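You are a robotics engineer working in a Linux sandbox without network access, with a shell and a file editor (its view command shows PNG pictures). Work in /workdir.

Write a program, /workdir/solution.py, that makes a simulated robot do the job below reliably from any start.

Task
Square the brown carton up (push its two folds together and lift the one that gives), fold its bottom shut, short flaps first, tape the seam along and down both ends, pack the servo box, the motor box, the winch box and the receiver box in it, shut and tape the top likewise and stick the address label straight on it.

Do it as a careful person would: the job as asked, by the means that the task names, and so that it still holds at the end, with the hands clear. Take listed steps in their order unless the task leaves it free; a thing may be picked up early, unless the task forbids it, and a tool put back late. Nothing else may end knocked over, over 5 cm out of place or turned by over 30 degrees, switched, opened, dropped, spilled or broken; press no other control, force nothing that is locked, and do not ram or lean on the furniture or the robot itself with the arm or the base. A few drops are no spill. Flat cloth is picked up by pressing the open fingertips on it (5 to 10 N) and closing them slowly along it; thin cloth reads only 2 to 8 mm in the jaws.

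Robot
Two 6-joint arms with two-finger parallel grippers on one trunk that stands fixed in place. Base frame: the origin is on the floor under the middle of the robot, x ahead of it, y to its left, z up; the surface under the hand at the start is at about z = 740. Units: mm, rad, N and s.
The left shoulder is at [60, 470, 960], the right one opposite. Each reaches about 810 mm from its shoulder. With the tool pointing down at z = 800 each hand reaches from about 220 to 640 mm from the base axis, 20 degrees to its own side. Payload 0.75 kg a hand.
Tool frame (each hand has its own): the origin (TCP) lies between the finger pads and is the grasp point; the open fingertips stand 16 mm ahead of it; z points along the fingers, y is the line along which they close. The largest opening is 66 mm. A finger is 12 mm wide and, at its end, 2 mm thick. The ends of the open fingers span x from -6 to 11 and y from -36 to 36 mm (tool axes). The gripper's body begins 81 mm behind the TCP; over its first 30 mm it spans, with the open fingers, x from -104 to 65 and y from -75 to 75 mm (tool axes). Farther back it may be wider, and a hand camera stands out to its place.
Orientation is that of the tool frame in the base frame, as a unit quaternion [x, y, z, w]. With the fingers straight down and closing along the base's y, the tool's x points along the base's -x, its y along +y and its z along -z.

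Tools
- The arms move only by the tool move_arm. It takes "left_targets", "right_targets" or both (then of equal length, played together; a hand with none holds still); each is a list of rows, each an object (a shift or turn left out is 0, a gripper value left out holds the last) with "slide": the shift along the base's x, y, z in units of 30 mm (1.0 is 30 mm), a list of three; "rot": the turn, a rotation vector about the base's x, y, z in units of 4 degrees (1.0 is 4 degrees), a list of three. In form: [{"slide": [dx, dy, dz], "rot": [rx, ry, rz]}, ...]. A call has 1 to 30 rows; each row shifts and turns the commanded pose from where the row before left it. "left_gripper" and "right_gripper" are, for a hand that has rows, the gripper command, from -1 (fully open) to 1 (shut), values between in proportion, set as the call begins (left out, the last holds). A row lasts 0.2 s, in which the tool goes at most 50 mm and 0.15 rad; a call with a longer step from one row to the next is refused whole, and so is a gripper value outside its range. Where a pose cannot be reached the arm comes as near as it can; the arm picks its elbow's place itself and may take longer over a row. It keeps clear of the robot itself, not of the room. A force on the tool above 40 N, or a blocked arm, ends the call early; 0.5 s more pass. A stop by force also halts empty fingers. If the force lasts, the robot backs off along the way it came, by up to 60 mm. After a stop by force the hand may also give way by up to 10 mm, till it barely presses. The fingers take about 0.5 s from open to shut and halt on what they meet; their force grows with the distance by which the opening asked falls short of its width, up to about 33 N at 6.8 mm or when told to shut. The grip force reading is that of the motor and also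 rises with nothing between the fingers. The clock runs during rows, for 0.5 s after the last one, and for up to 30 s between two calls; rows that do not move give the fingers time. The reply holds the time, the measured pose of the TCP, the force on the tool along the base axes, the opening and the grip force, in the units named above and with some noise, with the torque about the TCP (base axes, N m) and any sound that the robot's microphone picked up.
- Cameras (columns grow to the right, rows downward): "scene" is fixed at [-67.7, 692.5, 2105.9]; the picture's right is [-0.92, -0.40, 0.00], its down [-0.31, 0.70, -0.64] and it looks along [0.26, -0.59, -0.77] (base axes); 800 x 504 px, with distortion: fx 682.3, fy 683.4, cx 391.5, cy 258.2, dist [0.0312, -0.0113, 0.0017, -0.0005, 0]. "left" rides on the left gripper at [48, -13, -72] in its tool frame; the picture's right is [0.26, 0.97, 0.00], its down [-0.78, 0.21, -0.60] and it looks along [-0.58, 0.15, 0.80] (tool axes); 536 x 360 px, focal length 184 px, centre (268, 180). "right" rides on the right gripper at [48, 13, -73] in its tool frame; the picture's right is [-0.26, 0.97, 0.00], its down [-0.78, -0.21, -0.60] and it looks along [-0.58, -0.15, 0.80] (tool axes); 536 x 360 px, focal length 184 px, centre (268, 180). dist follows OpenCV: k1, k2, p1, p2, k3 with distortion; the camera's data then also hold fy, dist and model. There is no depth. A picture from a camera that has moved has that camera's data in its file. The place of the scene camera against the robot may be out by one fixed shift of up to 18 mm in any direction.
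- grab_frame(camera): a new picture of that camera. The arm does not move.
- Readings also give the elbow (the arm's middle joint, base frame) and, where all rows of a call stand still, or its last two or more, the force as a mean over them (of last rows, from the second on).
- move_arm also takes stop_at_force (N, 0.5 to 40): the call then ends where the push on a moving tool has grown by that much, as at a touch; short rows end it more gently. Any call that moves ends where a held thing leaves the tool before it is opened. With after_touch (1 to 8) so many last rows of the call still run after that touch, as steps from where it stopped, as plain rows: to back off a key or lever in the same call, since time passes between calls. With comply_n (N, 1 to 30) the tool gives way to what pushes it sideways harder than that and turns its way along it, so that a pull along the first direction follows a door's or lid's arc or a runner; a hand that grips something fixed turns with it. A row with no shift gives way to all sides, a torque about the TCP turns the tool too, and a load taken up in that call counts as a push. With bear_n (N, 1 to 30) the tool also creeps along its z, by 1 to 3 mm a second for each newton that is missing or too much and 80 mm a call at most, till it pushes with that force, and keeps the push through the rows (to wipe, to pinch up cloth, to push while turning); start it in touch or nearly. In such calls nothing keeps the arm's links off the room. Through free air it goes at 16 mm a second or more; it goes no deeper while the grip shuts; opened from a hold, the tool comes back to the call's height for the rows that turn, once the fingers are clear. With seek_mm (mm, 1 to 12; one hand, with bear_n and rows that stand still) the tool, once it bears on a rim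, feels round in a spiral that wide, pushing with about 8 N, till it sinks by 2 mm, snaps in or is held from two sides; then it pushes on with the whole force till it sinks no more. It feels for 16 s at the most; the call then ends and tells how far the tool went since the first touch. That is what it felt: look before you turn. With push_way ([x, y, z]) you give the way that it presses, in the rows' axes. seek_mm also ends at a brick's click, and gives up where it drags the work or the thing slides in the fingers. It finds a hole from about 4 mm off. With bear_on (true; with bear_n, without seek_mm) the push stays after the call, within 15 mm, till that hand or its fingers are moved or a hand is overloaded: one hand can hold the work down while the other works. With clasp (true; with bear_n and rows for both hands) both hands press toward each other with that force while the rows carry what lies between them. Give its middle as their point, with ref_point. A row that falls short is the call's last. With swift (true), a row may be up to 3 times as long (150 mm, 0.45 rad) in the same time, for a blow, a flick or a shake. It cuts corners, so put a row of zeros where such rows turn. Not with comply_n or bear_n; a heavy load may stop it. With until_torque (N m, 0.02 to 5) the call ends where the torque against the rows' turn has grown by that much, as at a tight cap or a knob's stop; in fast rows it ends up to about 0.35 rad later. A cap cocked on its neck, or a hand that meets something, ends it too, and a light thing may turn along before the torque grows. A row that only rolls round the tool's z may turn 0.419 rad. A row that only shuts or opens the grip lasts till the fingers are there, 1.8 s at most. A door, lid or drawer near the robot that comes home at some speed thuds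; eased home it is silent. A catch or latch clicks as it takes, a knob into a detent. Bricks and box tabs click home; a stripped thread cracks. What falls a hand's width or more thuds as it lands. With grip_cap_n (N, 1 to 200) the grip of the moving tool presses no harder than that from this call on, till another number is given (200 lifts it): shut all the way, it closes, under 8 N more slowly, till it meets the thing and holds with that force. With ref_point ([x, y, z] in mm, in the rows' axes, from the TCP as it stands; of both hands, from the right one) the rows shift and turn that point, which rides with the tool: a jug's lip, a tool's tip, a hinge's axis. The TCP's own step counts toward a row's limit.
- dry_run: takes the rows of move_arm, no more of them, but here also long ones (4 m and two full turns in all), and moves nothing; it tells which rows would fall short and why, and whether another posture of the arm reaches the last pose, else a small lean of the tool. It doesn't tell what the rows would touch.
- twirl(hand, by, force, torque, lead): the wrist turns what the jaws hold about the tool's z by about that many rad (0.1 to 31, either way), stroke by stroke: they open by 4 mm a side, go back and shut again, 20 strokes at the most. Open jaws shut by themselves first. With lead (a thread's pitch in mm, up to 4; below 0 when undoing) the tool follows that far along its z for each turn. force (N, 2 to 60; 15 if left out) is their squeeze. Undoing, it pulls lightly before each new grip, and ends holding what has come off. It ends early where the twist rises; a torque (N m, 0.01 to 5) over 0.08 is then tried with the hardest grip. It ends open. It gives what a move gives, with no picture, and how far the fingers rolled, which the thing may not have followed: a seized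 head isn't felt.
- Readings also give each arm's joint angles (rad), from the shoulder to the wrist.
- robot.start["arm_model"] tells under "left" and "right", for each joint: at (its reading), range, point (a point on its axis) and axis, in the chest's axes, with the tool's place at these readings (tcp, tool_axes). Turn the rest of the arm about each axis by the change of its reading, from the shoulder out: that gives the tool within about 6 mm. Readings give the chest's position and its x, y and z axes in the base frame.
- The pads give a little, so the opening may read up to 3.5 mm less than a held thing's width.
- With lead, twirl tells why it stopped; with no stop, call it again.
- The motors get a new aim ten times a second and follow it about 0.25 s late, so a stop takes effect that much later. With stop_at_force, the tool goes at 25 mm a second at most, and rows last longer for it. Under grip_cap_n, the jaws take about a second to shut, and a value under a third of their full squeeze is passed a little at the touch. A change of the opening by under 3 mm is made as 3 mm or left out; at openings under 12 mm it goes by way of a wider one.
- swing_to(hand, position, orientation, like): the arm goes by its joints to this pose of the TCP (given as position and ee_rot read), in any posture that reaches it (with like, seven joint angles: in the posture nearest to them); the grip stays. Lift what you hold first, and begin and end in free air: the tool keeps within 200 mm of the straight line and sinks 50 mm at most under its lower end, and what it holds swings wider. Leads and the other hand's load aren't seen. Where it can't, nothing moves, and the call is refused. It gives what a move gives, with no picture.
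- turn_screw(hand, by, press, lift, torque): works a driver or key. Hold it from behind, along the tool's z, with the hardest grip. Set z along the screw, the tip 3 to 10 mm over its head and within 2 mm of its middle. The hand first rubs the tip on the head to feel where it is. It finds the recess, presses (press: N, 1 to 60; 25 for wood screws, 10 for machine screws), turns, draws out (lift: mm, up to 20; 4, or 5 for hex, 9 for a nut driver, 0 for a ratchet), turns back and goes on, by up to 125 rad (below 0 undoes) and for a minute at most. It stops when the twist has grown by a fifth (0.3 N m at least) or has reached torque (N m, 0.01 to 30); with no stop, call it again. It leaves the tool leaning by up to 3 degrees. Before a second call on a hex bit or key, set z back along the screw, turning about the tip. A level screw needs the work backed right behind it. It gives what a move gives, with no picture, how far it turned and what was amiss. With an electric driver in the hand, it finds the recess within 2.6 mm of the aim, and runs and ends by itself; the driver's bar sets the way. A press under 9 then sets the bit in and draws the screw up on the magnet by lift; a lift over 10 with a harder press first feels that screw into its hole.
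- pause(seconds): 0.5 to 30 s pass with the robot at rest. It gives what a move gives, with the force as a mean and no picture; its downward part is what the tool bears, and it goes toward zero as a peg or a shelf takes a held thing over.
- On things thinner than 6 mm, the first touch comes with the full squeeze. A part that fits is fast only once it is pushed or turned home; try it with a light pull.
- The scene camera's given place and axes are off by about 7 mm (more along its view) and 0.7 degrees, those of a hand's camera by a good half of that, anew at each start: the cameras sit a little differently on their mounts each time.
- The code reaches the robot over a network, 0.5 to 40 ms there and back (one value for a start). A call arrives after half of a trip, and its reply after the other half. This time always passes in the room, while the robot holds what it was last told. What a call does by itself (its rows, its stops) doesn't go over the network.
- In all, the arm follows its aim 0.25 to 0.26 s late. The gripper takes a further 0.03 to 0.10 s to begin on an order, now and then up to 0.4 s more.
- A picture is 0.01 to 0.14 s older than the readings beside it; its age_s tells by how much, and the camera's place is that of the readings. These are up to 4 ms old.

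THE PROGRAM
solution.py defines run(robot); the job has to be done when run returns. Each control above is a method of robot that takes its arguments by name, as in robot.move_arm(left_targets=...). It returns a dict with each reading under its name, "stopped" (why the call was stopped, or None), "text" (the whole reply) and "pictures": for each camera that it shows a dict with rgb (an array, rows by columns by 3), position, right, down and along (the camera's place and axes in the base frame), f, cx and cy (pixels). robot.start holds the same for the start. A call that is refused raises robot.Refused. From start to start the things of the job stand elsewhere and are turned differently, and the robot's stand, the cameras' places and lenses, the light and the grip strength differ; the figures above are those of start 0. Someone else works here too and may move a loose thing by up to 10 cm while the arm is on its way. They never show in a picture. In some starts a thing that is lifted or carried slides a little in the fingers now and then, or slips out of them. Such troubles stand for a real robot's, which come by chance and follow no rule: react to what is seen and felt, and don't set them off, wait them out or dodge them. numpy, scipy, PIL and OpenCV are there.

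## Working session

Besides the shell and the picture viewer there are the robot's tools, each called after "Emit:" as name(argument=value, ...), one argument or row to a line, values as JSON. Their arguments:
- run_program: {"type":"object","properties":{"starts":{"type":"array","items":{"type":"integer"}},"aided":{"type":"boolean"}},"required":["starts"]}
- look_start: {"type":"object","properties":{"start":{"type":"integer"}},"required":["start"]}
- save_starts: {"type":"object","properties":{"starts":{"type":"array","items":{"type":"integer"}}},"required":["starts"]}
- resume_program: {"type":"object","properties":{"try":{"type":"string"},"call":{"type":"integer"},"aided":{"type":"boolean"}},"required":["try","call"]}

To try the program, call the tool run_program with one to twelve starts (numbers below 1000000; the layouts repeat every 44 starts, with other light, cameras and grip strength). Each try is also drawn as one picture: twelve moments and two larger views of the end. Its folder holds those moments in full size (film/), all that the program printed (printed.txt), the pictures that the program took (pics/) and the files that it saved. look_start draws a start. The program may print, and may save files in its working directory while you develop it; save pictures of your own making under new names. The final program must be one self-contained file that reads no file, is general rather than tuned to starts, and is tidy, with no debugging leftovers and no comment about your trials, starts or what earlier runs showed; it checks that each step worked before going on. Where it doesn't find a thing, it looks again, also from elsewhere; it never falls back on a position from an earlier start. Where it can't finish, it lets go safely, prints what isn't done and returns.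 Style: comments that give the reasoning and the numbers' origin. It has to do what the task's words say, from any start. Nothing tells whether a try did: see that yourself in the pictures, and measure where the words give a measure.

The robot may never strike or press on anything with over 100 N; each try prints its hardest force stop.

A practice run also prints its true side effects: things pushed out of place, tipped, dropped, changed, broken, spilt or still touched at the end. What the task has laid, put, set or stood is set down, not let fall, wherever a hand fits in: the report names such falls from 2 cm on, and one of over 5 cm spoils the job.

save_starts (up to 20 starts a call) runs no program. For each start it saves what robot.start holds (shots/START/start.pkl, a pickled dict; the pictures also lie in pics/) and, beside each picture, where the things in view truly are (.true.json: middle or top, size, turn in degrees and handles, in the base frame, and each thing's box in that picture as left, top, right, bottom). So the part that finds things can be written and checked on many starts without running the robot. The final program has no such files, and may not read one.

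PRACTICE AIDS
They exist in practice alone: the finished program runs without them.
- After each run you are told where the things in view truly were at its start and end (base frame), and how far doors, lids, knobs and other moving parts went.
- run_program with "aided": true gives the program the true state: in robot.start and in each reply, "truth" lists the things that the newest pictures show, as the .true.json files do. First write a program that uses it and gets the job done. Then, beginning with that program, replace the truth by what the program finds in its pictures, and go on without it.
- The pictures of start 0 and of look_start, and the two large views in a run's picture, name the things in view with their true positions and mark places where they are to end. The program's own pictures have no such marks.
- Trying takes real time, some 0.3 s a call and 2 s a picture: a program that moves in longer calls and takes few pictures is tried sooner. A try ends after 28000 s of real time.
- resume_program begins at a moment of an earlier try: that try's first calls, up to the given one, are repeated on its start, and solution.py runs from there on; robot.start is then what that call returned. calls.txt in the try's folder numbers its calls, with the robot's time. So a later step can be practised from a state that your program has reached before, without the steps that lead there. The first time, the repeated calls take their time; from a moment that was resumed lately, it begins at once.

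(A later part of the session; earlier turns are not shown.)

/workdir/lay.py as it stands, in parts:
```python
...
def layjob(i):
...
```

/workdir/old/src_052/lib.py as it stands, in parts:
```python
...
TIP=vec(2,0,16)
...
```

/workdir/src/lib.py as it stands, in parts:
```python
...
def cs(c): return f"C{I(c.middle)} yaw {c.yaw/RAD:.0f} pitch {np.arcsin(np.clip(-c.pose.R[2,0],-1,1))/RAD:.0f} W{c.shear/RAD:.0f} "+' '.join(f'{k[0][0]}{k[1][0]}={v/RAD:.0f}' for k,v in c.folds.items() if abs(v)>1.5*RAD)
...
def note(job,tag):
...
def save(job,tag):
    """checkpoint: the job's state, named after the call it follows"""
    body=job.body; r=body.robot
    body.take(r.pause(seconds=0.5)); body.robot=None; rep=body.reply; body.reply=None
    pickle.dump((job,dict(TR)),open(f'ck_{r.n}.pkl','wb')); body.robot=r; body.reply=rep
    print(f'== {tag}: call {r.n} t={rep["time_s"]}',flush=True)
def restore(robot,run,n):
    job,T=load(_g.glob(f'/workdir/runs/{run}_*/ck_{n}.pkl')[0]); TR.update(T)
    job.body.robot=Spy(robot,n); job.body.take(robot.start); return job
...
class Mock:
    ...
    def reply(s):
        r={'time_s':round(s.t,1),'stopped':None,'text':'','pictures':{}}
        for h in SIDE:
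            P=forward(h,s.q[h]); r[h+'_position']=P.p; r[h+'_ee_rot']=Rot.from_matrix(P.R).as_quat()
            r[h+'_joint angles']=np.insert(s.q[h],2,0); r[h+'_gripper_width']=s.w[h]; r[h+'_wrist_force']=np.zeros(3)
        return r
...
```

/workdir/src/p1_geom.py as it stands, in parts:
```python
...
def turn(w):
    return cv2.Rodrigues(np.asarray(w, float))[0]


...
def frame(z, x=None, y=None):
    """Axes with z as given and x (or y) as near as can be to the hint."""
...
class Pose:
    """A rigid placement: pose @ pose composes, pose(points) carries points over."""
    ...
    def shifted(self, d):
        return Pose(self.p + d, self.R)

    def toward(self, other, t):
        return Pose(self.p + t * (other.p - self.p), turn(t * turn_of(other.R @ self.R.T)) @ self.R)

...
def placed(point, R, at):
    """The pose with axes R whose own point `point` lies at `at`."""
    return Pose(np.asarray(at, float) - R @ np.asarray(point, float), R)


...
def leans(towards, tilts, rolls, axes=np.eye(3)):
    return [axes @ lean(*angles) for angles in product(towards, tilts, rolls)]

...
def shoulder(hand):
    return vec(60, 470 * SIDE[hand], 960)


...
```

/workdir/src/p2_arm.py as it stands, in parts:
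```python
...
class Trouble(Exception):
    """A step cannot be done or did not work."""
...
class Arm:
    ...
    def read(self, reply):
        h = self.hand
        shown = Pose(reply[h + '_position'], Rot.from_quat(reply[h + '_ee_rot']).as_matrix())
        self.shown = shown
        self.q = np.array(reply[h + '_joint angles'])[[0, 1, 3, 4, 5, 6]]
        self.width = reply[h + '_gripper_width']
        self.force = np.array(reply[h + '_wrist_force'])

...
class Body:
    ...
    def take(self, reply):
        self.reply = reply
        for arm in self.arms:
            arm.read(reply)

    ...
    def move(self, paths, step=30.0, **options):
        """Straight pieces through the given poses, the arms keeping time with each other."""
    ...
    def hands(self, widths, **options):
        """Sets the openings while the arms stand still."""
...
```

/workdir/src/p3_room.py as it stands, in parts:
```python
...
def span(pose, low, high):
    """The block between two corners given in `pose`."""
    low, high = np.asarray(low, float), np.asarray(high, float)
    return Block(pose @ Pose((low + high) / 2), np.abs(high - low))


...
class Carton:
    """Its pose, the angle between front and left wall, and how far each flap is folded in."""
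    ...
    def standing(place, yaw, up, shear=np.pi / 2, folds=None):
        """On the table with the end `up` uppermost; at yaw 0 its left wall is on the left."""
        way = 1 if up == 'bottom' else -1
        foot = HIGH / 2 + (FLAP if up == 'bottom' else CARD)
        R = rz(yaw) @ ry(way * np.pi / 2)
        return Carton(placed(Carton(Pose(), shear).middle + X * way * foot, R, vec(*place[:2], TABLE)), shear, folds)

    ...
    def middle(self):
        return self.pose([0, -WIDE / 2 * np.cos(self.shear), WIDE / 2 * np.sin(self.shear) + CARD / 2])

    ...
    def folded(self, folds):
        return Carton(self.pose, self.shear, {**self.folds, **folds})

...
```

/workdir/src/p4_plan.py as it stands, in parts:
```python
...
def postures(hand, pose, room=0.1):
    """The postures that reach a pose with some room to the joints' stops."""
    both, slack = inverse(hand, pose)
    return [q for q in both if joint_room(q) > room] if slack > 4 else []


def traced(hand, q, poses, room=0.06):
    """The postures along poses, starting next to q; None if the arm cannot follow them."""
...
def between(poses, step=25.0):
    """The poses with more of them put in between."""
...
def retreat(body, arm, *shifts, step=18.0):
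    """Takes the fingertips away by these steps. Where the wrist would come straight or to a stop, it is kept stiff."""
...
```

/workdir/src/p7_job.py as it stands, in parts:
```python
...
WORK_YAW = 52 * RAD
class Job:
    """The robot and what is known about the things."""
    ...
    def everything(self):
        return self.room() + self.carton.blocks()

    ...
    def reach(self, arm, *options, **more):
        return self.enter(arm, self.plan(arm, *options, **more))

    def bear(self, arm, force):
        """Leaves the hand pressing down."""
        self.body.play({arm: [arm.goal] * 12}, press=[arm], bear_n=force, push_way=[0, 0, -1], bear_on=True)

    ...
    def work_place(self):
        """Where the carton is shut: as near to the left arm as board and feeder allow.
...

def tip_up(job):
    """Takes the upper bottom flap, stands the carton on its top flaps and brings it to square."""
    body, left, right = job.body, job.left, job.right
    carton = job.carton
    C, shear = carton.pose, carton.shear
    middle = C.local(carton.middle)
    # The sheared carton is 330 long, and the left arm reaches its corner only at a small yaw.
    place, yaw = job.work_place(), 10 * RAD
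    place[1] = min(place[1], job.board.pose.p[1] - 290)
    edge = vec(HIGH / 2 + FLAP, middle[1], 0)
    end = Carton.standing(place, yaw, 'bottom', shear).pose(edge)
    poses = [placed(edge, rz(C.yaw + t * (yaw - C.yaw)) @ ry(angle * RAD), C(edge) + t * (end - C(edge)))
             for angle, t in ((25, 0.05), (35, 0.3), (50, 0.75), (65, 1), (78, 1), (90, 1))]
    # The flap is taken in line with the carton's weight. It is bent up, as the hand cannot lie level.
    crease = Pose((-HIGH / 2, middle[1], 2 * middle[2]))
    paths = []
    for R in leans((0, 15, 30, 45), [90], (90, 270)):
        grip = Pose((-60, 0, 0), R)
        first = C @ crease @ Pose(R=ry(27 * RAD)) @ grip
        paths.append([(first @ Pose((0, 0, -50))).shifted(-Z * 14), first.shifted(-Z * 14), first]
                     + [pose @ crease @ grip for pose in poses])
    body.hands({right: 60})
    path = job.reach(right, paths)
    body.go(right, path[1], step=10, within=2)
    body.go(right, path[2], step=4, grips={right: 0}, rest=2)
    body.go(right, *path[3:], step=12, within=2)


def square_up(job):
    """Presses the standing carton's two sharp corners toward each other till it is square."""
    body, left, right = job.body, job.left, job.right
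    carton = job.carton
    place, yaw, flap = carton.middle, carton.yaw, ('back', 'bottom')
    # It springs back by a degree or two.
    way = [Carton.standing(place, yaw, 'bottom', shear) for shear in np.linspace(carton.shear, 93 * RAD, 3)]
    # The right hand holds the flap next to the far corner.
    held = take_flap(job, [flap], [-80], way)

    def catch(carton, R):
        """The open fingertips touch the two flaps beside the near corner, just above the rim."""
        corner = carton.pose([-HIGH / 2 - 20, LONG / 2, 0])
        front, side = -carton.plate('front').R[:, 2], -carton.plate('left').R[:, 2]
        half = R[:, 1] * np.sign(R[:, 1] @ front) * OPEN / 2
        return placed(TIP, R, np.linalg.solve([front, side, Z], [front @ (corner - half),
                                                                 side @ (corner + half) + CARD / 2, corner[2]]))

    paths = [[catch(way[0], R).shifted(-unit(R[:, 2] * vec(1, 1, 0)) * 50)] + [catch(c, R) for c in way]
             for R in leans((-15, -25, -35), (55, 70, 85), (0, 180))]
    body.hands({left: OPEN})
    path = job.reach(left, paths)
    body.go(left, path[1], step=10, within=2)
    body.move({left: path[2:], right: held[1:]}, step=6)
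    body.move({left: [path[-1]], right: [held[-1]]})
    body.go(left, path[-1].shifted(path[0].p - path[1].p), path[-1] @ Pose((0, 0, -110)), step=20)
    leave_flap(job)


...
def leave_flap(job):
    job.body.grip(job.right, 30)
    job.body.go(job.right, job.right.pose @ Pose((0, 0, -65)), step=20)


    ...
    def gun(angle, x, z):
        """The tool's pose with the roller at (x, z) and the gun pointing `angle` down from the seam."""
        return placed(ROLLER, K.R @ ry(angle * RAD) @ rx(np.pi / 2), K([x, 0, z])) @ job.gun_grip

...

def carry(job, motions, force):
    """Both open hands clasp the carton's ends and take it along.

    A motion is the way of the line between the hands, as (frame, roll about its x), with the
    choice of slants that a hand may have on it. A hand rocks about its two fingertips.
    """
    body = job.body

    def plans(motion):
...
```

```bash
cd /workdir; cp src/p7_job.py old/p7_job_clasp.py
python - <<'E'
s=open('src/p7_job.py').read()
a=s.index('def tip_up(job):'); b=s.index('def square_up(job):')
s=s[:a]+'''def tumbled(carton, edge, away, place, yaw, steps):
    """The carton as it tips `away` over an edge on the table, while it is dragged to a place and yaw.

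    A step is the angle that it has tipped by and the part of the drag that is done.
    """
    swing = (yaw - carton.yaw + np.pi / 2) % np.pi - np.pi / 2

    def moved(angle, part, shift):
        R = rz(part * swing) @ turn(np.cross(Z, away) * angle * RAD)
        return Carton(placed(edge, R, edge + part * shift) @ carton.pose, carton.shear, carton.folds)

    shift = np.r_[place - moved(90, 1, 0).middle[:2], 0]
    return [moved(angle, part, shift) for angle, part in steps]


def tip_up(job, end, place, yaw):
    """Takes the lying carton by the upper flap of that end, and stands it on the other end."""
    body, right = job.body, job.right
    carton = job.carton
    away = carton.pose.R[:, 0] * (1 if end == 'bottom' else -1)
    low = Pose(vec(*carton.middle[:2], TABLE), frame(Z, x=away))
    edge = low([HIGH / 2 + (FLAP if end == 'bottom' else CARD), 0, 0])
    way = tumbled(carton, edge, low.R[:, 0], place, yaw, ((25, 0.05), (35, 0.3), (50, 0.75), (65, 1), (78, 1), (90, 1)))
    # The flap is taken in line with the carton's weight. It is bent up, as the hand cannot lie level.
    crease = low @ Pose((-HIGH / 2, 0, WIDE * np.sin(carton.shear) + CARD / 2))
    paths = []
    for R in leans((0, 15, 30, 45, -15, -30), [90], (90, 270)):
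        grip = Pose((-60, 0, 0), R)
        first = crease @ Pose(R=ry(27 * RAD)) @ grip
        paths.append([(first @ Pose((0, 0, -50))).shifted(-Z * 14), first.shifted(-Z * 14), first]
                     + [step.pose @ carton.pose.inv() @ crease @ grip for step in way])
    body.hands({right: 60})
    path = job.reach(right, paths)
    body.go(right, path[1], step=10, within=2)
    body.go(right, path[2], step=4, grips={right: 0}, rest=2)
    job.note('taken')
    body.go(right, *path[3:], step=12, within=2)
    job.note('up')
    job.carton = way[-1]
    leave_flap(job)


'''+s[b:]
a=s.index('def carry(job')
s=s[:a]+'''def lay_down(job):
    """Takes the near flap that the carton stands on by its right end, and lays the carton on its far wall.

    No other part of the shut carton fits the jaws. The inner finger pushes the short flap aside.
    """
    body, left, right = job.body, job.left, job.right
    carton = job.carton
    K = carton.rim
    foot = Pose(vec(*K([LONG / 2, -WIDE / 2, 0])[:2], TABLE), K.R)
    edge = vec(*K([0, WIDE / 2 + CARD / 2, 0])[:2], TABLE)
    paths = []
    for yaw, tilt in product((10, 0, -10), (24, 30)):
        way = tumbled(carton, edge, K.R[:, 1], job.work_place() + (45, 0), yaw * RAD,
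                      ((3, 0.25), (6, 0.5), (15, 0.75), (35, 0.9), (55, 1), (75, 1), (90, 1)))
        grip = foot @ Pose((-8, 0, 42), ry(-tilt * RAD) @ frame(-X, x=-Z))
        paths.append([grip @ Pose((0, 0, -65)), grip @ Pose((0, 0, -32)), grip]
                     + [step.pose @ carton.pose.inv() @ grip for step in way])
    body.hands({left: 0, right: 26})
    path = job.reach(right, paths)
    hold = job.reach(left, [[placed(TIP, R, K([x, y, z])) for z in (35, 7)] for x, y in ((-60, -40), (-60, 0), (-70, 40))
                            for R in leans((-15, -45, -75), (45, 55, 65), (0, 180), K.R)], job.everything(), [])
    body.go(left, hold[1], step=8, within=2)
    job.bear(left, 20)
    body.go(right, path[1], step=10, within=2)
    job.note('before')
    body.go(right, path[2], step=4, within=3)
    job.note('in')
    print(body.grip(right, 0))
    job.note('shut')
    retreat(body, left, Z * 40, vec(-20, 190, 110))
    for pose in path[3:]:
        body.go(right, pose, step=10)
        job.note('lay')
    body.grip(right, 24)
    body.go(right, right.pose @ Pose((0, 0, -70)), step=10)
    job.carton = Carton(path[-1] @ path[2].inv() @ carton.pose, carton.shear, carton.folds)
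'''
open('src/p7_job.py','w').write(s)
E
cat > k6.py <<'E'
from lay import *
import lib
for i in [int(a) for a in sys.argv[1:]]:
    job,T=layjob(i); print('#',i,job.work_place())
    job.carton=Carton.standing(job.work_place(),WORK_YAW if i>1 else 43*RAD,'bottom').folded({(w,'bottom'):np.pi/2 for w in WALLS})
    for h,p in (('left',(330,200,1080)),('right',(380,-400,1050))):
        job.body.robot.q[h]=postures(h,Pose(p,DOWN))[0]
    job.body.take(job.body.robot.reply())
    try:
        t=time.time(); lay_down(job); print(cs(job.carton)); tip_up(job,'top',job.work_place(),WORK_YAW); print(cs(job.carton),round(time.time()-t,1),'s')
    except Trouble as e: print('TROUBLE',e)
E
python k6.py 1 0 2 3 4 5 6 7 8 9 2>&1 | cut -c1-150
```

```text
# 1 [ 336. -160.]
   right room 2 (133, 60, 0) slack 157 q5 1.6
   left room 14 (-92, 45, 180) slack 106 q5 0.7
0
C[381,-160,827] yaw 10 pitch -0 W90 fb=90 lb=90 bb=90 rb=90
   right room 15 (-23, 67, -104) slack 88 q5 1.6
C[336,-160,794] yaw 52 pitch -90 W90 fb=90 lb=90 bb=90 rb=90 0.5 s
# 0 [ 344. -276.]
   right room 3 (133, 60, 0) slack 135 q5 1.7
   left room 14 (-62, 45, 0) slack 17 q5 0.8
0
C[389,-276,827] yaw 10 pitch -0 W90 fb=90 lb=90 bb=90 rb=90
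   right room 15 (-23, 67, -104) slack 177 q5 1.5
C[344,-276,794] yaw 52 pitch -90 W90 fb=90 lb=90 bb=90 rb=90 0.6 s
# 2 [ 395. -160.]
   right room 15 (142, 60, 0) slack 51 q5 1.9
   left room 14 (-53, 45, 0) slack 98 q5 0.5
0
C[440,-160,827] yaw 10 pitch -0 W90 fb=90 lb=90 bb=90 rb=90
   right room 15 (-23, 67, -104) slack 57 q5 1.5
C[395,-160,794] yaw 52 pitch -90 W90 fb=90 lb=90 bb=90 rb=90 0.5 s
# 3 [ 340. -140.]
   right room -10 (142, 60, 0) slack 104 q5 1.7
TROUBLE the right hand has no room for its next step
# 4 [ 339. -140.]
   right room 3 (142, 60, 0) slack 105 q5 1.7
   left room 14 (-113, 45, 180) slack 83 q5 1.0
0
C[384,-140,827] yaw 10 pitch -0 W90 fb=90 lb=90 bb=90 rb=90
   right room 15 (-23, 67, -104) slack 69 q5 1.6
C[339,-140,794] yaw 52 pitch -90 W90 fb=90 lb=90 bb=90 rb=90 0.5 s
# 5 [ 345. -213.]
   right room 3 (142, 60, 0) slack 102 q5 1.8
   left room 14 (-53, 45, 0) slack 69 q5 0.7
0
C[390,-213,827] yaw 10 pitch -0 W90 fb=90 lb=90 bb=90 rb=90
   right room 15 (-23, 67, -104) slack 127 q5 1.5
C[345,-213,794] yaw 52 pitch -90 W90 fb=90 lb=90 bb=90 rb=90 0.6 s
# 6 [ 432. -140.]
TROUBLE the right arm has no posture for its next step
# 7 [ 436. -165.]
TROUBLE the right arm has no posture for its next step
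# 8 [ 431. -155.]
TROUBLE the right arm has no posture for its next step
# 9 [ 395. -160.]
   right room 15 (142, 60, 0) slack 51 q5 1.9
   left room 14 (-53, 45, 0) slack 98 q5 0.5
0
C[440,-160,827] yaw 10 pitch -0 W90 fb=90 lb=90 bb=90 rb=90
   right room 15 (-23, 67, -104) slack 57 q5 1.5
C[395,-160,794] yaw 52 pitch -90 W90 fb=90 lb=90 bb=90 rb=90 0.6 s
```

```bash
cd /workdir; cat > solution.py <<'E'
import sys; sys.path.insert(0,'/workdir/src'); from lib import *
Job.see_carton=true_carton
def run(robot):
    job=restore(robot,'074',266); b=job.body; L,R=b.arms
    try:
        job.see_carton(); lay_down(job); job.see_carton(); save(job,'laid')
        tip_up(job,'top',job.work_place(),WORK_YAW); job.see_carton(); save(job,'upright')
    except Trouble as e: print('TROUBLE',e)
E
```

```text
(no output)
```

Emit:
resume_program(
  try="074_start1",
  call=266,
  aided=true,
)

```text
start 1: the program ran to its end; ended at 466 s after 62 calls; force stops 1, the hardest at 40 N; side effects: none; picture: runs/080_start1/film.png
truly, at the start (base frame, mm): brown carton middle [395.0, -148.0, 742.0], turned -90.0 degrees; servo box middle [289.0, 159.0, 765.0], turned -96.0 degrees; brown carton inside top [350.0, -148.0, 828.0], turned -90.0 degrees; motor box middle [279.0, 59.0, 769.0], turned -96.0 degrees; winch box middle [382.0, 149.0, 767.0], turned -96.0 degrees; receiver box middle [372.0, 50.0, 761.0], turned -96.0 degrees; address label middle [519.0, 82.0, 815.0], turned -90.0 degrees; goods board middle [331.0, 104.0, 744.0], turned -96.0 degrees; brown carton back wall middle [395.0, -318.0, 752.0], turned to 178.0 degrees (shut 90.0, open 0.0); brown carton back bottom flap middle [301.0, -318.0, 752.0], turned to 0.0 degrees (shut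 90.0, open 0.0); brown carton left wall middle [395.0, -113.0, 749.0], turned to 2.0 degrees (shut 90.0, open 0.0); brown carton front bottom flap middle [301.0, -148.0, 742.0], turned to 0.0 degrees (shut 90.0, open 0.0); brown carton left bottom flap middle [305.0, -113.0, 749.0], turned to 0.0 degrees (shut 90.0, open 0.0); brown carton right wall middle [395.0, -353.0, 745.0], turned to 2.0 degrees (shut 90.0, open 0.0); brown carton right bottom flap middle [305.0, -353.0, 745.0], turned to -0.0 degrees (shut 90.0, open 0.0); brown carton back top flap middle [489.0, -318.0, 752.0], turned to 0.0 degrees (shut 90.0, open 0.0)
truly, at the end (base frame, mm): brown carton middle [423.0, -45.0, 800.0], turned -38.0 degrees; servo box middle [289.0, 160.0, 765.0], turned -96.0 degrees; motor box middle [278.0, 62.0, 769.0], turned -96.0 degrees; winch box middle [382.0, 151.0, 767.0], turned -96.0 degrees; address label middle [519.0, 82.0, 815.0], turned -90.0 degrees; brown carton back top flap middle [320.0, -190.0, 888.0], turned to -1.1 degrees (shut 90.0, open 0.0); brown carton front top flap middle [426.0, -43.0, 894.0], turned to -8.4 degrees (shut 90.0, open 0.0); brown carton left top flap middle [276.0, -44.0, 889.0], turned to 1.1 degrees (shut 90.0, open 0.0); brown carton right top flap middle [462.0, -189.0, 884.0], turned to 9.6 degrees (shut 90.0, open 0.0); brown carton back wall middle [321.0, -186.0, 794.0], turned to 92.3 degrees (shut 90.0, open 0.0); brown carton left wall middle [276.0, -40.0, 799.0], turned to 87.7 degrees (shut 90.0, open 0.0); brown carton right wall middle [468.0, -190.0, 795.0], turned to 87.7 degrees (shut 90.0, open 0.0); brown carton back bottom flap middle [348.0, -150.0, 745.0], turned to 90.0 degrees (shut 90.0,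 open 0.0); brown carton left bottom flap middle [311.0, -64.0, 752.0], turned to 89.8 degrees (shut 90.0, open 0.0); brown carton front bottom flap middle [397.0, -77.0, 748.0], turned to 90.0 degrees (shut 90.0, open 0.0); brown carton right bottom flap middle [434.0, -163.0, 749.0], turned to 89.8 degrees (shut 90.0, open 0.0)
truly, parts that move: brown carton back wall turns from 90 (shut) to 0 (open) degrees: 178 at the start, 88.5 to 178 on the way, 92.3 at the end; brown carton back bottom flap turns from 90 (shut) to 0 (open) degrees: 0 at the start, 0 to 90.3 on the way, 90 at the end; brown carton left wall turns from 90 (shut) to 0 (open) degrees: 2 at the start, 2 to 91.5 on the way, 87.7 at the end; brown carton front bottom flap turns from 90 (shut) to 0 (open) degrees: 0 at the start, 0 to 90.3 on the way, 90 at the end; brown carton left bottom flap turns from 90 (shut) to 0 (open) degrees: 0 at the start, 0 to 90 on the way, 89.8 at the end; brown carton right wall turns from 90 (shut) to 0 (open) degrees: 2 at the start, 2 to 91.5 on the way, 87.7 at the end; brown carton right bottom flap turns from 90 (shut) to 0 (open) degrees: -0 at the start, -0 to 90 on the way, 89.8 at the end; brown carton back top flap turns from 90 (shut) to 0 (open) degrees: 0 at the start, -1.3 to 3 on the way, -1.1 at the end
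  see C[320,-144,876] yaw 43 pitch 90 W92 fb=90 lb=90 bb=90 rb=90
   right room -2 (133, 60, 0) slack 171 q5 1.5
   left room 14 (-92, 45, 0) slack 106 q5 0.7
  285 before L[-58,-3,10] F[3,-1,24] R[127,-86,-139] F[8,2,2] C[322,-149,876] yaw 43 pitch 90 W92 fb=90 lb=90 bb=90 rt=8 rb=90
  288 in L[-58,-3,10] F[3,0,24] R[99,-84,-154] F[-1,-7,1] C[318,-148,876] yaw 41 pitch 90 W92 fb=90 lb=90 bb=90 rt=29 rb=90
2.2
  290 shut L[-57,-2,10] F[4,1,24] R[99,-85,-154] F[1,-6,-1] C[320,-140,876] yaw 44 pitch 90 W92 fb=90 lb=90 bt=2 bb=90 rt=29 rb=90
  293 lay L[-212,116,131] F[10,-2,0] R[70,-135,-143] F[8,8,-9] C[306,-153,882] yaw 27 pitch 88 W92 fb=90 lb=90 bb=90 rt=29 rb=90
  295 lay L[-213,116,131] F[9,-2,1] R[40,-183,-133] F[5,7,-10] C[285,-174,886] yaw 11 pitch 86 W92 fb=90 lb=90 bb=90 rt=27 rb=90
  297 lay L[-213,116,131] F[9,-1,0] R[32,-195,-123] F[5,8,-12] C[279,-178,891] yaw 7 pitch 83 W92 fb=90 lb=90 bb=90 rt=27 rb=90
  299 lay L[-213,116,131] F[8,-1,-1] R[31,-195,-123] F[6,8,-12] C[279,-178,891] yaw 7 pitch 83 W92 fb=90 lb=90 bb=90 rt=27 rb=90
  301 lay L[-213,116,131] F[6,-1,0] R[24,-193,-28] F[1,-1,-9] C[312,-170,896] yaw 9 pitch 39 W92 ft=-4 fb=90 lb=90 bb=90 rt=22 rb=90
  303 lay L[-213,117,130] F[7,-1,0] R[56,-144,-11] F[-4,-6,3] C[361,-162,864] yaw 8 pitch 18 W92 ft=-4 fb=90 lb=90 bb=90 rt=22 rb=90
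  305 lay L[-213,117,130] F[7,-1,-1] R[80,-107,-15] F[-3,-6,3] C[388,-157,832] yaw 8 pitch 3 W92 ft=-4 fb=90 lb=90 bt=3 bb=90 rt=22 rb=90
  see C[397,-168,852] yaw 21 pitch 0 W92 fb=90 lb=90 bb=90 rt=10 rb=90
== laid: call 312 t=436.9
   right room 15 (-12, 67, -104) slack 112 q5 1.4
  321 taken L[258,92,1059] F[2,-2,0] R[315,-206,938] F[2,1,-6] C[387,-136,832] yaw 18 pitch -5 W92 ft=-16 fb=90 lb=90 bb=90 rt=10 rb=90
   >>323 stopped in row 28 (right hand): the force on the tool passed its limit at 4 L[-0. -1.  1.] R[4. 9. 0.]
  323 up L[258,92,1060] F[0,-1,1] R[396,-137,969] F[4,9,0] C[336,-153,844] yaw 51 pitch -68 W88 ft=-7 fb=90 lb=90 bb=90 rt=10 rb=90
  see C[373,-115,797] yaw 52 pitch -88 W88 ft=-8 fb=90 lb=90 bb=90 rt=10 rb=90
== upright: call 328 t=466.0
```

View /workdir/runs/080_start1/film.png

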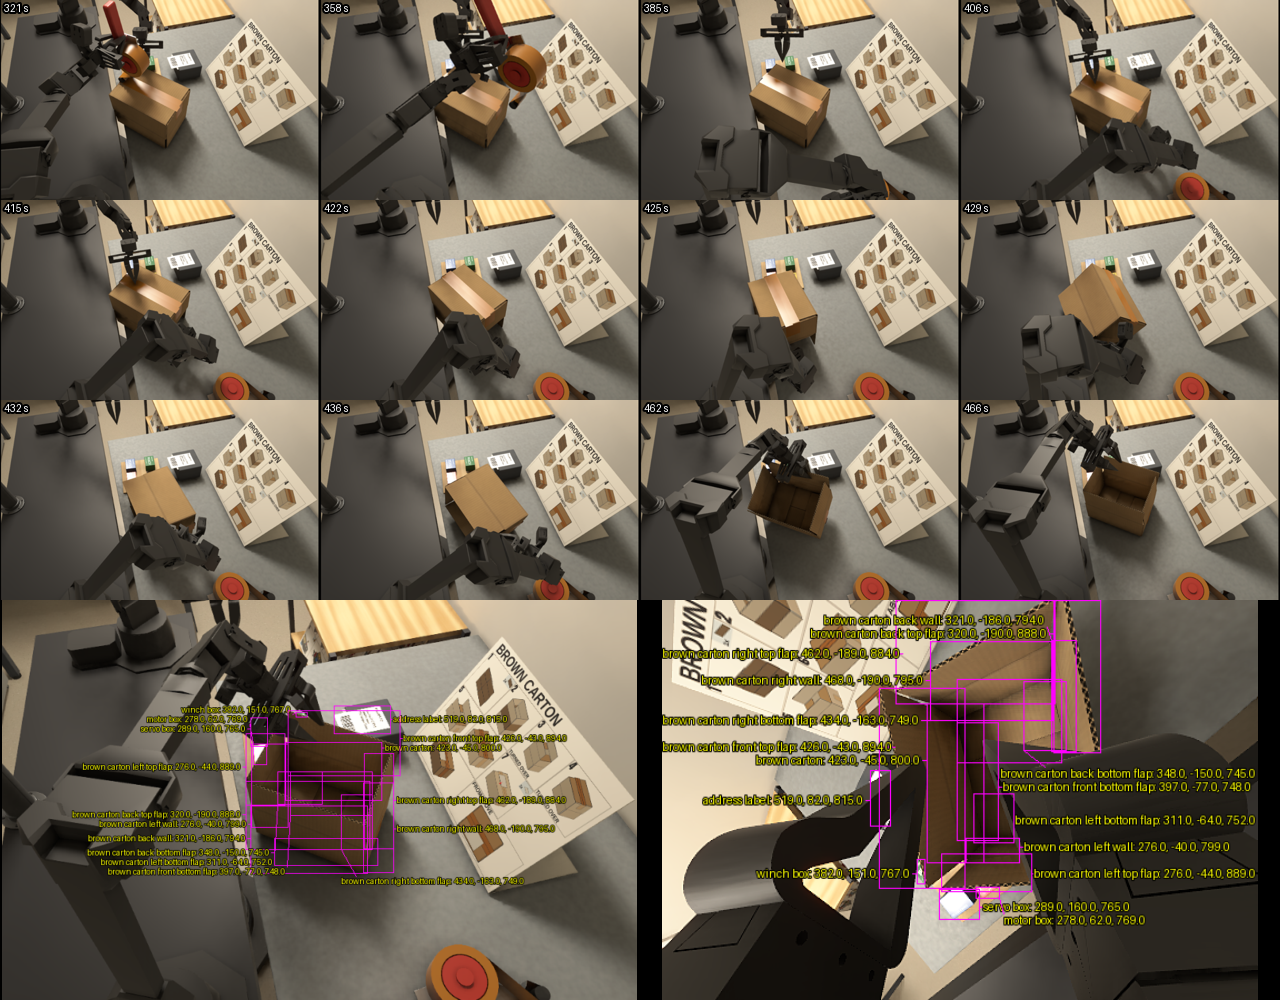

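```bash
cd /workdir; tail -48 runs/080_start1/calls.txt | cut -c1-200; ls runs/080_start1/pics | tail -40 | tr '\n' ' '; cat mont.py
```

```text
281 406.1 s move_arm
282 406.8 s move_arm
283 409.7 s move_arm
284 411.0 s move_arm
285 411.8 s move_arm
286 411.8 s grab_frame
287 414.1 s move_arm
288 414.8 s move_arm
289 414.9 s grab_frame
290 416.2 s move_arm
291 416.2 s grab_frame
292 419.7 s move_arm
293 421.8 s move_arm
294 421.8 s grab_frame
295 423.7 s move_arm
296 423.7 s grab_frame
297 424.9 s move_arm
298 424.9 s grab_frame
299 425.6 s move_arm
300 425.6 s grab_frame
301 429.0 s move_arm
302 429.0 s grab_frame
303 430.8 s move_arm
304 430.8 s grab_frame
305 432.3 s move_arm
306 432.3 s grab_frame
307 433.7 s move_arm
308 435.8 s move_arm
309 435.8 s grab_frame
310 435.8 s grab_frame
311 435.9 s grab_frame
312 436.9 s pause
313 438.2 s move_arm
314 445.3 s move_arm
315 450.0 s move_arm
316 450.8 s move_arm
317 451.5 s move_arm
318 453.1 s move_arm
319 453.8 s move_arm
320 454.5 s move_arm
321 456.2 s move_arm
322 456.2 s grab_frame
323 462.3 s move_arm
324 462.3 s grab_frame
325 463.6 s move_arm
326 464.9 s move_arm
327 464.9 s grab_frame
328 466.0 s pause
317_scene.json 317_scene.png 337_scene.json 337_scene.png 340_scene.json 340_scene.png 342_scene.json 342_scene.png 345_scene.json 345_scene.png 347_scene.json 347_scene.png 349_scene.json 349_scene.png 351_scene.json 351_scene.png 353_scene.json 353_scene.png 355_scene.json 355_scene.png 357_scene.json 357_scene.png 360_scene.json 360_scene.png 361_right.json 361_right.png 362_left.json 362_left.png 373_scene.json 373_scene.png 375_scene.json 375_scene.png 378_scene.json 378_scene.png import sys,cv2,numpy as np
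# usage: mont.py out cols scale files...
out,cols,sc=sys.argv[1],int(sys.argv[2]),float(sys.argv[3])
ims=[]
for f in sys.argv[4:]:
    crop=None;rot=False
    if f.endswith('@r'): f=f[:-2];rot=True
    if ':' in f: f,c=f.split(':'); crop=[int(x) for x in c.split(',')]
    m=cv2.imread(f)
    if crop: m=m[crop[1]:crop[3],crop[0]:crop[2]]
    if rot: m=m[::-1,::-1]
    m=cv2.resize(m,None,fx=sc,fy=sc,interpolation=cv2.INTER_CUBIC if sc>1 else cv2.INTER_AREA)
    cv2.putText(m,f.split('/')[-1][:-4],(4,14),0,0.5,(0,255,255),1)
    ims.append(m)
H=max(m.shape[0] for m in ims);W=max(m.shape[1] for m in ims)
rows=(len(ims)+cols-1)//cols
O=np.zeros((rows*H,cols*W,3),np.uint8)
for i,m in enumerate(ims): O[(i//cols)*H:(i//cols)*H+m.shape[0],(i%cols)*W:(i%cols)*W+m.shape[1]]=m
cv2.imwrite(out,O)
```

```bash
cd /workdir; P=runs/080_start1/pics; python mont.py v/m.png 3 1.3 $P/342_scene.png:330,200,720,480 $P/357_scene.png:330,200,720,480 $P/360_scene.png:330,200,720,480 $P/361_right.png:60,40,450,320 $P/362_left.png:60,40,450,320 $P/375_scene.png:330,200,720,480
```

```text
(no output)
```

View /workdir/v/m.png

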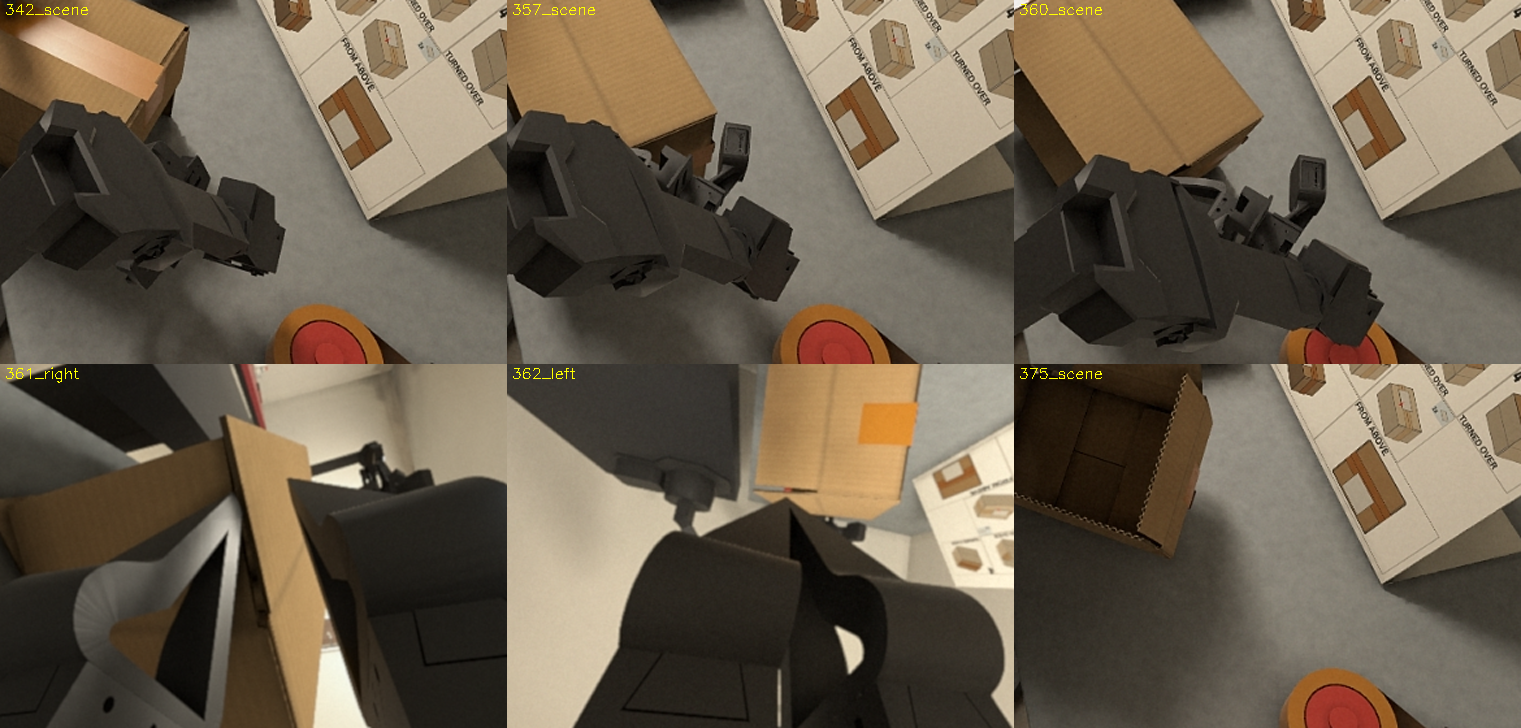

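```bash
cd /workdir; python - <<'E'
s=open('src/p7_job.py').read()
a=s.index('def lay_down(job')
s=s[:a]+'''def pin_down(job, top, spots):
    """The left fingertips press on one of these spots of a level face, and stay there."""
    job.body.hands({job.left: 0})
    paths = [[placed(TIP, R, top([x, y, z])) for z in (35, 7)] for x, y in spots
             for R in leans((-55, -80, -105), (40, 52, 64), (0, 180, 90, 270))]
    job.body.go(job.left, job.reach(job.left, paths, job.everything(), [])[1], step=8, within=2)
    job.bear(job.left, 20)


def lay_down(job):
    """Takes the near flap that the carton stands on by one end, and lays the carton on its far wall.

    No other part of the shut carton fits the jaws. The inner finger pushes the short flap aside
    and wedges between the two, so the carton is pinned down while it goes in and comes out.
    """
    body, left, right = job.body, job.left, job.right
    carton = job.carton
    K = carton.rim
    edge = vec(*K([0, WIDE / 2 + CARD / 2, 0])[:2], TABLE)
    place = job.work_place() + (35, 0)
    paths = []
    for (side, yaw), tilt in product(((1, 20), (1, 10), (1, 0), (1, -10), (-1, 60), (-1, 75), (-1, 88)), (24, 30)):
        way = tumbled(carton, edge, K.R[:, 1], place, yaw * RAD,
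                      ((3, 0.25), (6, 0.5), (15, 0.75), (35, 0.9), (55, 1), (75, 1), (90, 1)))
        grip = Pose(vec(*K([side * (LONG / 2 - 8), -WIDE / 2, 0])[:2], TABLE + 42),
                    K.R @ ry(-side * tilt * RAD) @ frame(-side * X, x=-Z))
        held = [step.pose @ carton.pose.inv() @ grip for step in way]
        paths.append([grip @ Pose((0, 0, -65)), grip @ Pose((0, 0, -38)), grip] + held + [held[-1] @ Pose((0, 0, -60))])
    body.hands({right: 26})
    path = job.reach(right, paths)
    pin_down(job, K, ((-50, -40), (-50, 0), (-60, 40), (0, 40)))
    body.go(right, path[1], step=10, within=2)
    job.note('before')
    body.go(right, path[2], step=4, within=3)
    job.note('in')
    print(body.grip(right, 0))
    job.note('shut')
    retreat(body, left, Z * 40, vec(-20, 190, 110))
    body.go(right, *path[3:-1], step=10, within=2)
    job.note('laid')
    job.carton = Carton(path[-2] @ path[2].inv() @ carton.pose, carton.shear, carton.folds)
    pin_down(job, Pose(job.carton.middle + Z * (WIDE + CARD) / 2, rz(job.carton.yaw)), ((15, 60), (15, 20)))
    job.note('pinned')
    body.grip(right, 16)
    body.go(right, path[-1], step=6)
    job.note('out')
    retreat(body, left, Z * 40, vec(-20, 190, 110))
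'''
open('src/p7_job.py','w').write(s)
E
python k6.py 1 0 2 3 4 5 6 7 8 9 10 11 12 13 14 15 16 17 18 19 2>&1 | grep -v '^0\|^C\[.*pitch -90\|left room 1' | cut -c1-60 | tr '\n' '|' | sed 's/|#/\n#/g'
```

```text
# 1 [ 336. -160.]|   right room 4 (133, 60, 0) slack 143 q5 1.6|C[371,-160,827] yaw 20 pitch -0 W90 fb=90 lb=90 bb=90 rb=90|   right room 15 (-13, 67, -104) slack 88 q5 1.4
# 0 [ 344. -276.]|   right room 3 (133, 60, 0) slack 135 q5 1.7|   left room 6 (-80, 64, 180) slack 29 q5 0.4|C[379,-276,827] yaw 10 pitch -0 W90 fb=90 lb=90 bb=90 rb=90|   right room 15 (-23, 67, -104) slack 177 q5 1.5
# 2 [ 395. -160.]|   right room 15 (142, 60, 0) slack 51 q5 1.9|C[430,-160,827] yaw 10 pitch -0 W90 fb=90 lb=90 bb=90 rb=90|   right room 15 (-23, 67, -104) slack 57 q5 1.5
# 3 [ 340. -140.]|   right room -11 (142, 60, 0) slack 104 q5 1.7|TROUBLE the right hand has no room for its next step
# 4 [ 339. -140.]|   right room 8 (142, 66, 0) slack 93 q5 1.8|C[374,-140,827] yaw 20 pitch -0 W90 fb=90 lb=90 bb=90 rb=90|   right room 15 (-13, 67, -104) slack 69 q5 1.5
# 5 [ 345. -213.]|   right room 13 (142, 66, 0) slack 89 q5 1.9|C[380,-213,827] yaw 20 pitch -0 W90 fb=90 lb=90 bb=90 rb=90|   right room 15 (-13, 67, -104) slack 127 q5 1.4
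# 6 [ 432. -140.]|   right room -25 (-38, 60, 0) slack 128 q5 1.6|TROUBLE the right hand has no room for its next step
# 7 [ 436. -165.]|   right room -23 (-38, 60, 0) slack 152 q5 1.5|TROUBLE the right hand has no room for its next step
# 8 [ 431. -155.]|   right room -25 (-38, 60, 0) slack 143 q5 1.5|TROUBLE the right hand has no room for its next step
# 9 [ 395. -160.]|   right room 15 (142, 60, 0) slack 51 q5 1.9|C[430,-160,827] yaw 10 pitch -0 W90 fb=90 lb=90 bb=90 rb=90|   right room 15 (-23, 67, -104) slack 57 q5 1.5
# 10 [ 344. -205.]|   right room 12 (142, 66, 0) slack 90 q5 1.9|C[379,-205,827] yaw 20 pitch -0 W90 fb=90 lb=90 bb=90 rb=90|   right room 15 (-13, 67, -104) slack 121 q5 1.4
# 11 [ 438. -140.]|   right room -21 (-38, 60, 0) slack 127 q5 1.5|TROUBLE the right hand has no room for its next step
# 12 [ 388. -160.]|   right room 15 (142, 60, 0) slack 58 q5 1.9|C[423,-160,827] yaw 10 pitch -0 W90 fb=90 lb=90 bb=90 rb=90|   right room 15 (-23, 67, -104) slack 61 q5 1.5
# 13 [ 442. -140.]|   right room -17 (-38, 60, 0) slack 127 q5 1.5|TROUBLE the right hand has no room for its next step
# 14 [ 378. -140.]|   right room -1 (142, 60, 0) slack 67 q5 1.8|C[413,-140,827] yaw 0 pitch -0 W90 fb=90 lb=90 bb=90 rb=90|   right room 15 (-33, 67, -104) slack 50 q5 1.7
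# 15 [ 379. -165.]|   right room 15 (142, 60, 0) slack 68 q5 1.9|C[414,-165,827] yaw 10 pitch -0 W90 fb=90 lb=90 bb=90 rb=90|   right room 15 (-23, 67, -104) slack 70 q5 1.5
# 16 [ 334. -140.]|   right room 3 (142, 60, 0) slack 110 q5 1.7|C[369,-140,827] yaw 20 pitch -0 W90 fb=90 lb=90 bb=90 rb=90|   right room 15 (-13, 67, -104) slack 72 q5 1.5
# 17 [ 439. -211.]|   right room -20 (-38, 60, 0) slack 197 q5 1.4|TROUBLE the right hand has no room for its next step
# 18 [ 445. -160.]|   right room -14 (-38, 60, 0) slack 146 q5 1.5|TROUBLE the right hand has no room for its next step
# 19 [ 445. -213.]|   right room -14 (-38, 60, 0) slack 198 q5 1.4|TROUBLE the right hand has no room for its next step|
```

```bash
cd /workdir; cat > k9.py <<'E'
from lay import *
def ent(job,arm,plan):
    path,q,room=plan; blocks=job.room()+[span(Pose(), (-400, -1200, 600), (1400, 1200, TABLE)),span(Pose(), (-400, -700, 600), (175, 700, 820))]+[span(Pose(shoulder(h)), (-100, -75, -250), (60, 75, -70)) for h in SIDE]
    names=['board','feeder','over','leaflet','wall']+['gun']*6+list(job.goods)+['table','stand','shL','shR']
    d=between(path,30); tr=traced(arm.hand,q,d)
    w=min((why(arm.hand,t,26,blocks)[0]+(k,) for k,t in enumerate(tr)),key=lambda o:o[0]); print(round(room),w,names[w[1]],len(tr))
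    raise Trouble('')
Job.enter=ent
for i in [int(a) for a in sys.argv[1:]]:
    job,T=layjob(i); print('#',i,job.work_place(),end=' ')
    job.carton=Carton.standing(job.work_place(),WORK_YAW if i>1 else 43*RAD,'bottom').folded({(w,'bottom'):np.pi/2 for w in WALLS})
    for h,p in (('left',(330,200,1080)),('right',(380,-400,1050))):
        job.body.robot.q[h]=postures(h,Pose(p,DOWN))[0]
    job.body.take(job.body.robot.reply())
    try: lay_down(job)
    except Trouble as e: pass
E
python k9.py 1 0 3 6 7 14 16 17 19
```

```text
# 1 [ 336. -160.] 4 (4, 16, [10.0, 21.0, -14.0], 10) stand 25
# 0 [ 344. -276.] 3 (3, 16, [10.0, 21.0, -14.0], 11) stand 26
# 3 [ 340. -140.] -11 (-11, 8, [52.0, 12.0, -82.0], 1) gun 26
# 6 [ 432. -140.] -25 (-25, 16, [52.0, -12.0, -82.0], 0) stand 26
# 7 [ 436. -165.] -23 (-23, 16, [52.0, -12.0, -82.0], 0) stand 27
# 14 [ 378. -140.] -1 (-1, 8, [52.0, 12.0, -82.0], 0) gun 26
# 16 [ 334. -140.] 3 (3, 8, [52.0, 12.0, -82.0], 0) gun 25
# 17 [ 439. -211.] -20 (-20, 16, [52.0, -12.0, -82.0], 0) stand 27
# 19 [ 445. -213.] -14 (-14, 16, [52.0, -12.0, -82.0], 0) stand 27
```

```bash
cd /workdir; python - <<'E'
s=open('src/p7_job.py').read()
a=s.index('def pin_down(job')
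s=s[:a]+'''def slide_shut(job, place, yaw):
    """Both open hands clasp the shut carton's ends and take it along the table."""
    body = job.body
    line = job.carton.rim @ Pose((0, 0, -22))
    end = Pose(vec(*place, line.p[2]), rz(yaw - np.pi / 2))
    way = [line.toward(end, t) for t in (0, 0.33, 0.67, 1)]
    body.hands({arm: OPEN for arm in body.arms})
    paths = {}
    for arm in body.arms:
        side, options = -SIDE[arm.hand], []
        for face, tilt in product((1, -1), (82, 74, 66, 58, 50)):
            tool = placed(TIP, ry(-side * tilt * RAD) @ frame(-side * X, y=face * Y), (side * (LONG / 2 + 10), 0, 0))
            off = tool.shifted(X * side * 14)
            options.append([way[0] @ off @ Pose((0, 0, -35)), way[0] @ off] + [step @ tool for step in way] + [end @ off])
        paths[arm] = job.reach(arm, options)
    body.move({arm: path[1:3] for arm, path in paths.items()}, step=8)
    if body.move({arm: path[2:3] * 8 + path[3:-1] for arm, path in paths.items()},
                 step=12, press=body.arms, clasp=True, bear_n=3):
        raise Trouble('the hands were stopped while they held the carton')
    job.note('slid')
    for arm in body.arms:
        arm.lag = np.zeros(6)
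    body.move({arm: path[-1:] for arm, path in paths.items()}, step=6)
    for arm in body.arms:
        retreat(body, arm, -60 * arm.pose.R[:, 2])


def pin_down(job, top, spots):
    """The left fingertips press on one of these spots of a level face, and stay there."""
    job.body.hands({job.left: 0})
    paths = [[placed(TIP, R, top([x, y, z])) for z in (35, 7)] for x, y in spots
             for R in leans((-55, -80, -105), (40, 52, 64), (0, 180, 90, 270))]
    job.body.go(job.left, job.reach(job.left, paths, job.everything(), [])[1], step=8, within=2)
    job.bear(job.left, 20)


def lay_down(job, place):
    """Takes the near flap that the carton stands on by its right end, and lays the carton on its far wall.

    No other part of the shut carton fits the jaws. The inner finger pushes the short flap aside
    and wedges between the two, so the carton is pinned down while it goes in and comes out.
    """
    body, left, right = job.body, job.left, job.right
    carton = job.carton
    K = carton.rim
    edge = vec(*K([0, WIDE / 2 + CARD / 2, 0])[:2], TABLE)
    paths = []
    for yaw, tilt in product((5, -5, 15), (24, 30)):
        way = tumbled(carton, edge, K.R[:, 1], place, yaw * RAD, ((5, 0.05), (20, 0.25), (45, 0.6), (70, 0.9), (90, 1)))
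        grip = Pose(vec(*K([LONG / 2 - 8, -WIDE / 2, 0])[:2], TABLE + 42), K.R @ ry(-tilt * RAD) @ frame(-X, x=-Z))
        held = [step.pose @ carton.pose.inv() @ grip for step in way]
        paths.append([grip @ Pose((0, 0, -60)), grip @ Pose((0, 0, -40)), grip] + held + [held[-1] @ Pose((0, 0, -60))])
    body.hands({right: 26})
    path = job.reach(right, paths)
    pin_down(job, K, ((-50, -40), (-50, 0), (-60, 40)))
    body.go(right, path[1], step=10, within=2)
    job.note('before')
    body.go(right, path[2], step=4, within=3)
    job.note('in')
    print(body.grip(right, 0))
    job.note('shut')
    retreat(body, left, Z * 40, vec(-20, 150, 90))
    body.go(right, *path[3:-1], step=10, within=2)
    job.note('laid')
    job.carton = Carton(path[-2] @ path[2].inv() @ carton.pose, carton.shear, carton.folds)
    pin_down(job, Pose(job.carton.middle + Z * (WIDE + CARD) / 2, rz(job.carton.yaw)), ((15, 60), (15, 20)))
    job.note('pinned')
    body.grip(right, 16)
    body.go(right, path[-1], step=6)
    job.note('out')
    retreat(body, left, Z * 40, vec(-20, 190, 110))


def turning_place(job):
    """With its ends toward the two arms, the carton keeps 40 mm from the board and leaves the hand room by the gun."""
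    board = job.board.pose.p
    return vec(board[0] + 40, min(board[1] - 272, max(-115, job.gun.p[1] + 300)))
'''
open('src/p7_job.py','w').write(s)
E
cat > k6.py <<'E'
from lay import *
import lib
for i in [int(a) for a in sys.argv[1:]]:
    job,T=layjob(i); print('#',i,turning_place(job))
    job.carton=Carton.standing(job.work_place(),WORK_YAW if i>1 else 43*RAD,'bottom').folded({(w,'bottom'):np.pi/2 for w in WALLS})
    for h,p in (('left',(330,200,1080)),('right',(380,-400,1050))):
        job.body.robot.q[h]=postures(h,Pose(p,DOWN))[0]
    job.body.take(job.body.robot.reply())
    try:
        t=time.time(); P=turning_place(job); slide_shut(job,P,10*RAD); job.carton=Carton.standing(P,8*RAD,'bottom',folds=job.carton.folds)
        lay_down(job,P+(15,0)); tip_up(job,'top',job.work_place(),WORK_YAW)
    except Trouble as e: print('TROUBLE',e)
E
python k6.py 1 0 2 3 4 5 6 7 8 9 10 11 12 13 14 15 16 17 18 19 2>&1 | grep -v '^0' | sed 's/ *\(.\)[a-z]* room \(-*[0-9]*\) (.*) slack \([0-9]*\) q5.*/\1\2\/\3/' | tr '\n' ' ' | sed 's/ #/\n#/g'
```

```text
# 1 [ 371. -168.] l15/81 r15/128 r15/210 l15/61 l15/43 r15/88
# 0 [ 379. -278.] l15/35 r15/151 r15/232 l4/31 l6/18 r15/177
# 2 [ 430. -159.] l15/81 r15/54 r15/210 l15/40 l13/40 r15/57
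# 3 [ 375. -115.] l15/96 r15/93 r15/207 l15/103 l15/81 r15/69
# 4 [ 374. -116.] l15/96 r15/94 r15/208 l15/103 l15/81 r15/69
# 5 [ 380. -215.] l15/49 r15/115 r15/195 l15/20 l13/37 r15/127
# 6 [ 467. -115.] l15/87 r15/16 r15/174 l15/53 l15/35 r15/20
# 7 [ 471. -166.] l15/49 r15/22 r15/169 l15/25 l12/33 r15/37
# 8 [ 466. -156.] l15/60 r15/23 r15/175 l15/35 l13/42 r15/32
# 9 [ 430. -165.] l15/76 r15/54 r15/210 l15/35 l13/36 r15/57
# 10 [ 379. -211.] l15/57 r15/113 r15/197 l15/24 l13/40 r15/121
# 11 [ 473. -115.] l15/83 r15/11 r15/168 l15/49 l15/32 r15/16
# 12 [ 423. -162.] l15/83 r15/60 r15/217 l15/41 l13/43 r15/61
# 13 [ 477. -119.] l15/77 r15/8 r15/164 l15/44 l13/34 r15/14
# 14 [ 413. -115.] l15/87 r15/61 r15/169 l15/84 l15/58 r15/50
# 15 [ 414. -164.] l15/87 r15/70 r15/225 l15/44 l15/29 r15/70
# 16 [ 369. -115.] l15/98 r15/98 r15/213 l15/106 l15/85 r15/72
# 17 [ 474. -213.] l15/37 r15/33 r15/160 l10/22 l6/25 r15/69
# 18 [ 480. -165.] l15/44 r15/12 r15/160 l15/21 l12/28 r15/27
# 19 [ 480. -215.] l15/32 r15/28 r15/153 l10/18 l6/20 r15/66 
```

```bash
cd /workdir; python - <<'E'
s=open('src/p7_job.py').read()
s=s.replace("line = job.carton.rim @ Pose((0, 0, -22))","line = job.carton.rim @ Pose((0, 0, -26))")
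s=s.replace("""        for face, tilt in product((1, -1), (82, 74, 66, 58, 50)):
            tool = placed(TIP, ry(-side * tilt * RAD) @ frame(-side * X, y=face * Y), (side * (LONG / 2 + 10), 0, 0))""",
"""        for face, tilt, aslant in product((1, -1), (80, 70, 60, 50), (0, 18)):
            R = rx(side * aslant * RAD) @ ry(-side * tilt * RAD) @ frame(-side * X, y=face * Y)
            tool = placed(TIP, R, (side * (LONG / 2 + 10), 0, 0))""")
open('src/p7_job.py','w').write(s)
E
python k6.py 0 6 13 19 2>&1 | grep -v '^0' | sed 's/ *\(.\)[a-z]* room \(-*[0-9]*\) (.*) slack \([0-9]*\) q5.*/\1\2\/\3/' | tr '\n' ' ' | sed 's/ #/\n#/g'
cat > solution.py <<'E'
import sys; sys.path.insert(0,'/workdir/src'); from lib import *
Job.see_carton=true_carton
def run(robot):
    job=restore(robot,'074',266); b=job.body; L,R=b.arms
    try:
        job.see_carton(); P=turning_place(job); print(P); slide_shut(job,P,10*RAD); job.see_carton(); save(job,'slid')
        lay_down(job,P+(15,0)); job.see_carton(); save(job,'laid')
        print(job.work_place()); tip_up(job,'top',job.work_place(),WORK_YAW); job.see_carton(); save(job,'upright')
    except Trouble as e: print('TROUBLE',e)
E
```

```text
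# 0 [ 379. -278.] l15/36 r15/149 r15/232 l4/31 l6/18 r15/177
# 6 [ 467. -115.] l15/82 r15/78 r15/174 l15/53 l15/35 r15/20
# 13 [ 477. -119.] l15/39 r15/69 r15/164 l15/44 l13/34 r15/14
# 19 [ 480. -215.] l15/33 r15/82 r15/153 l10/18 l6/20 r15/66 
```

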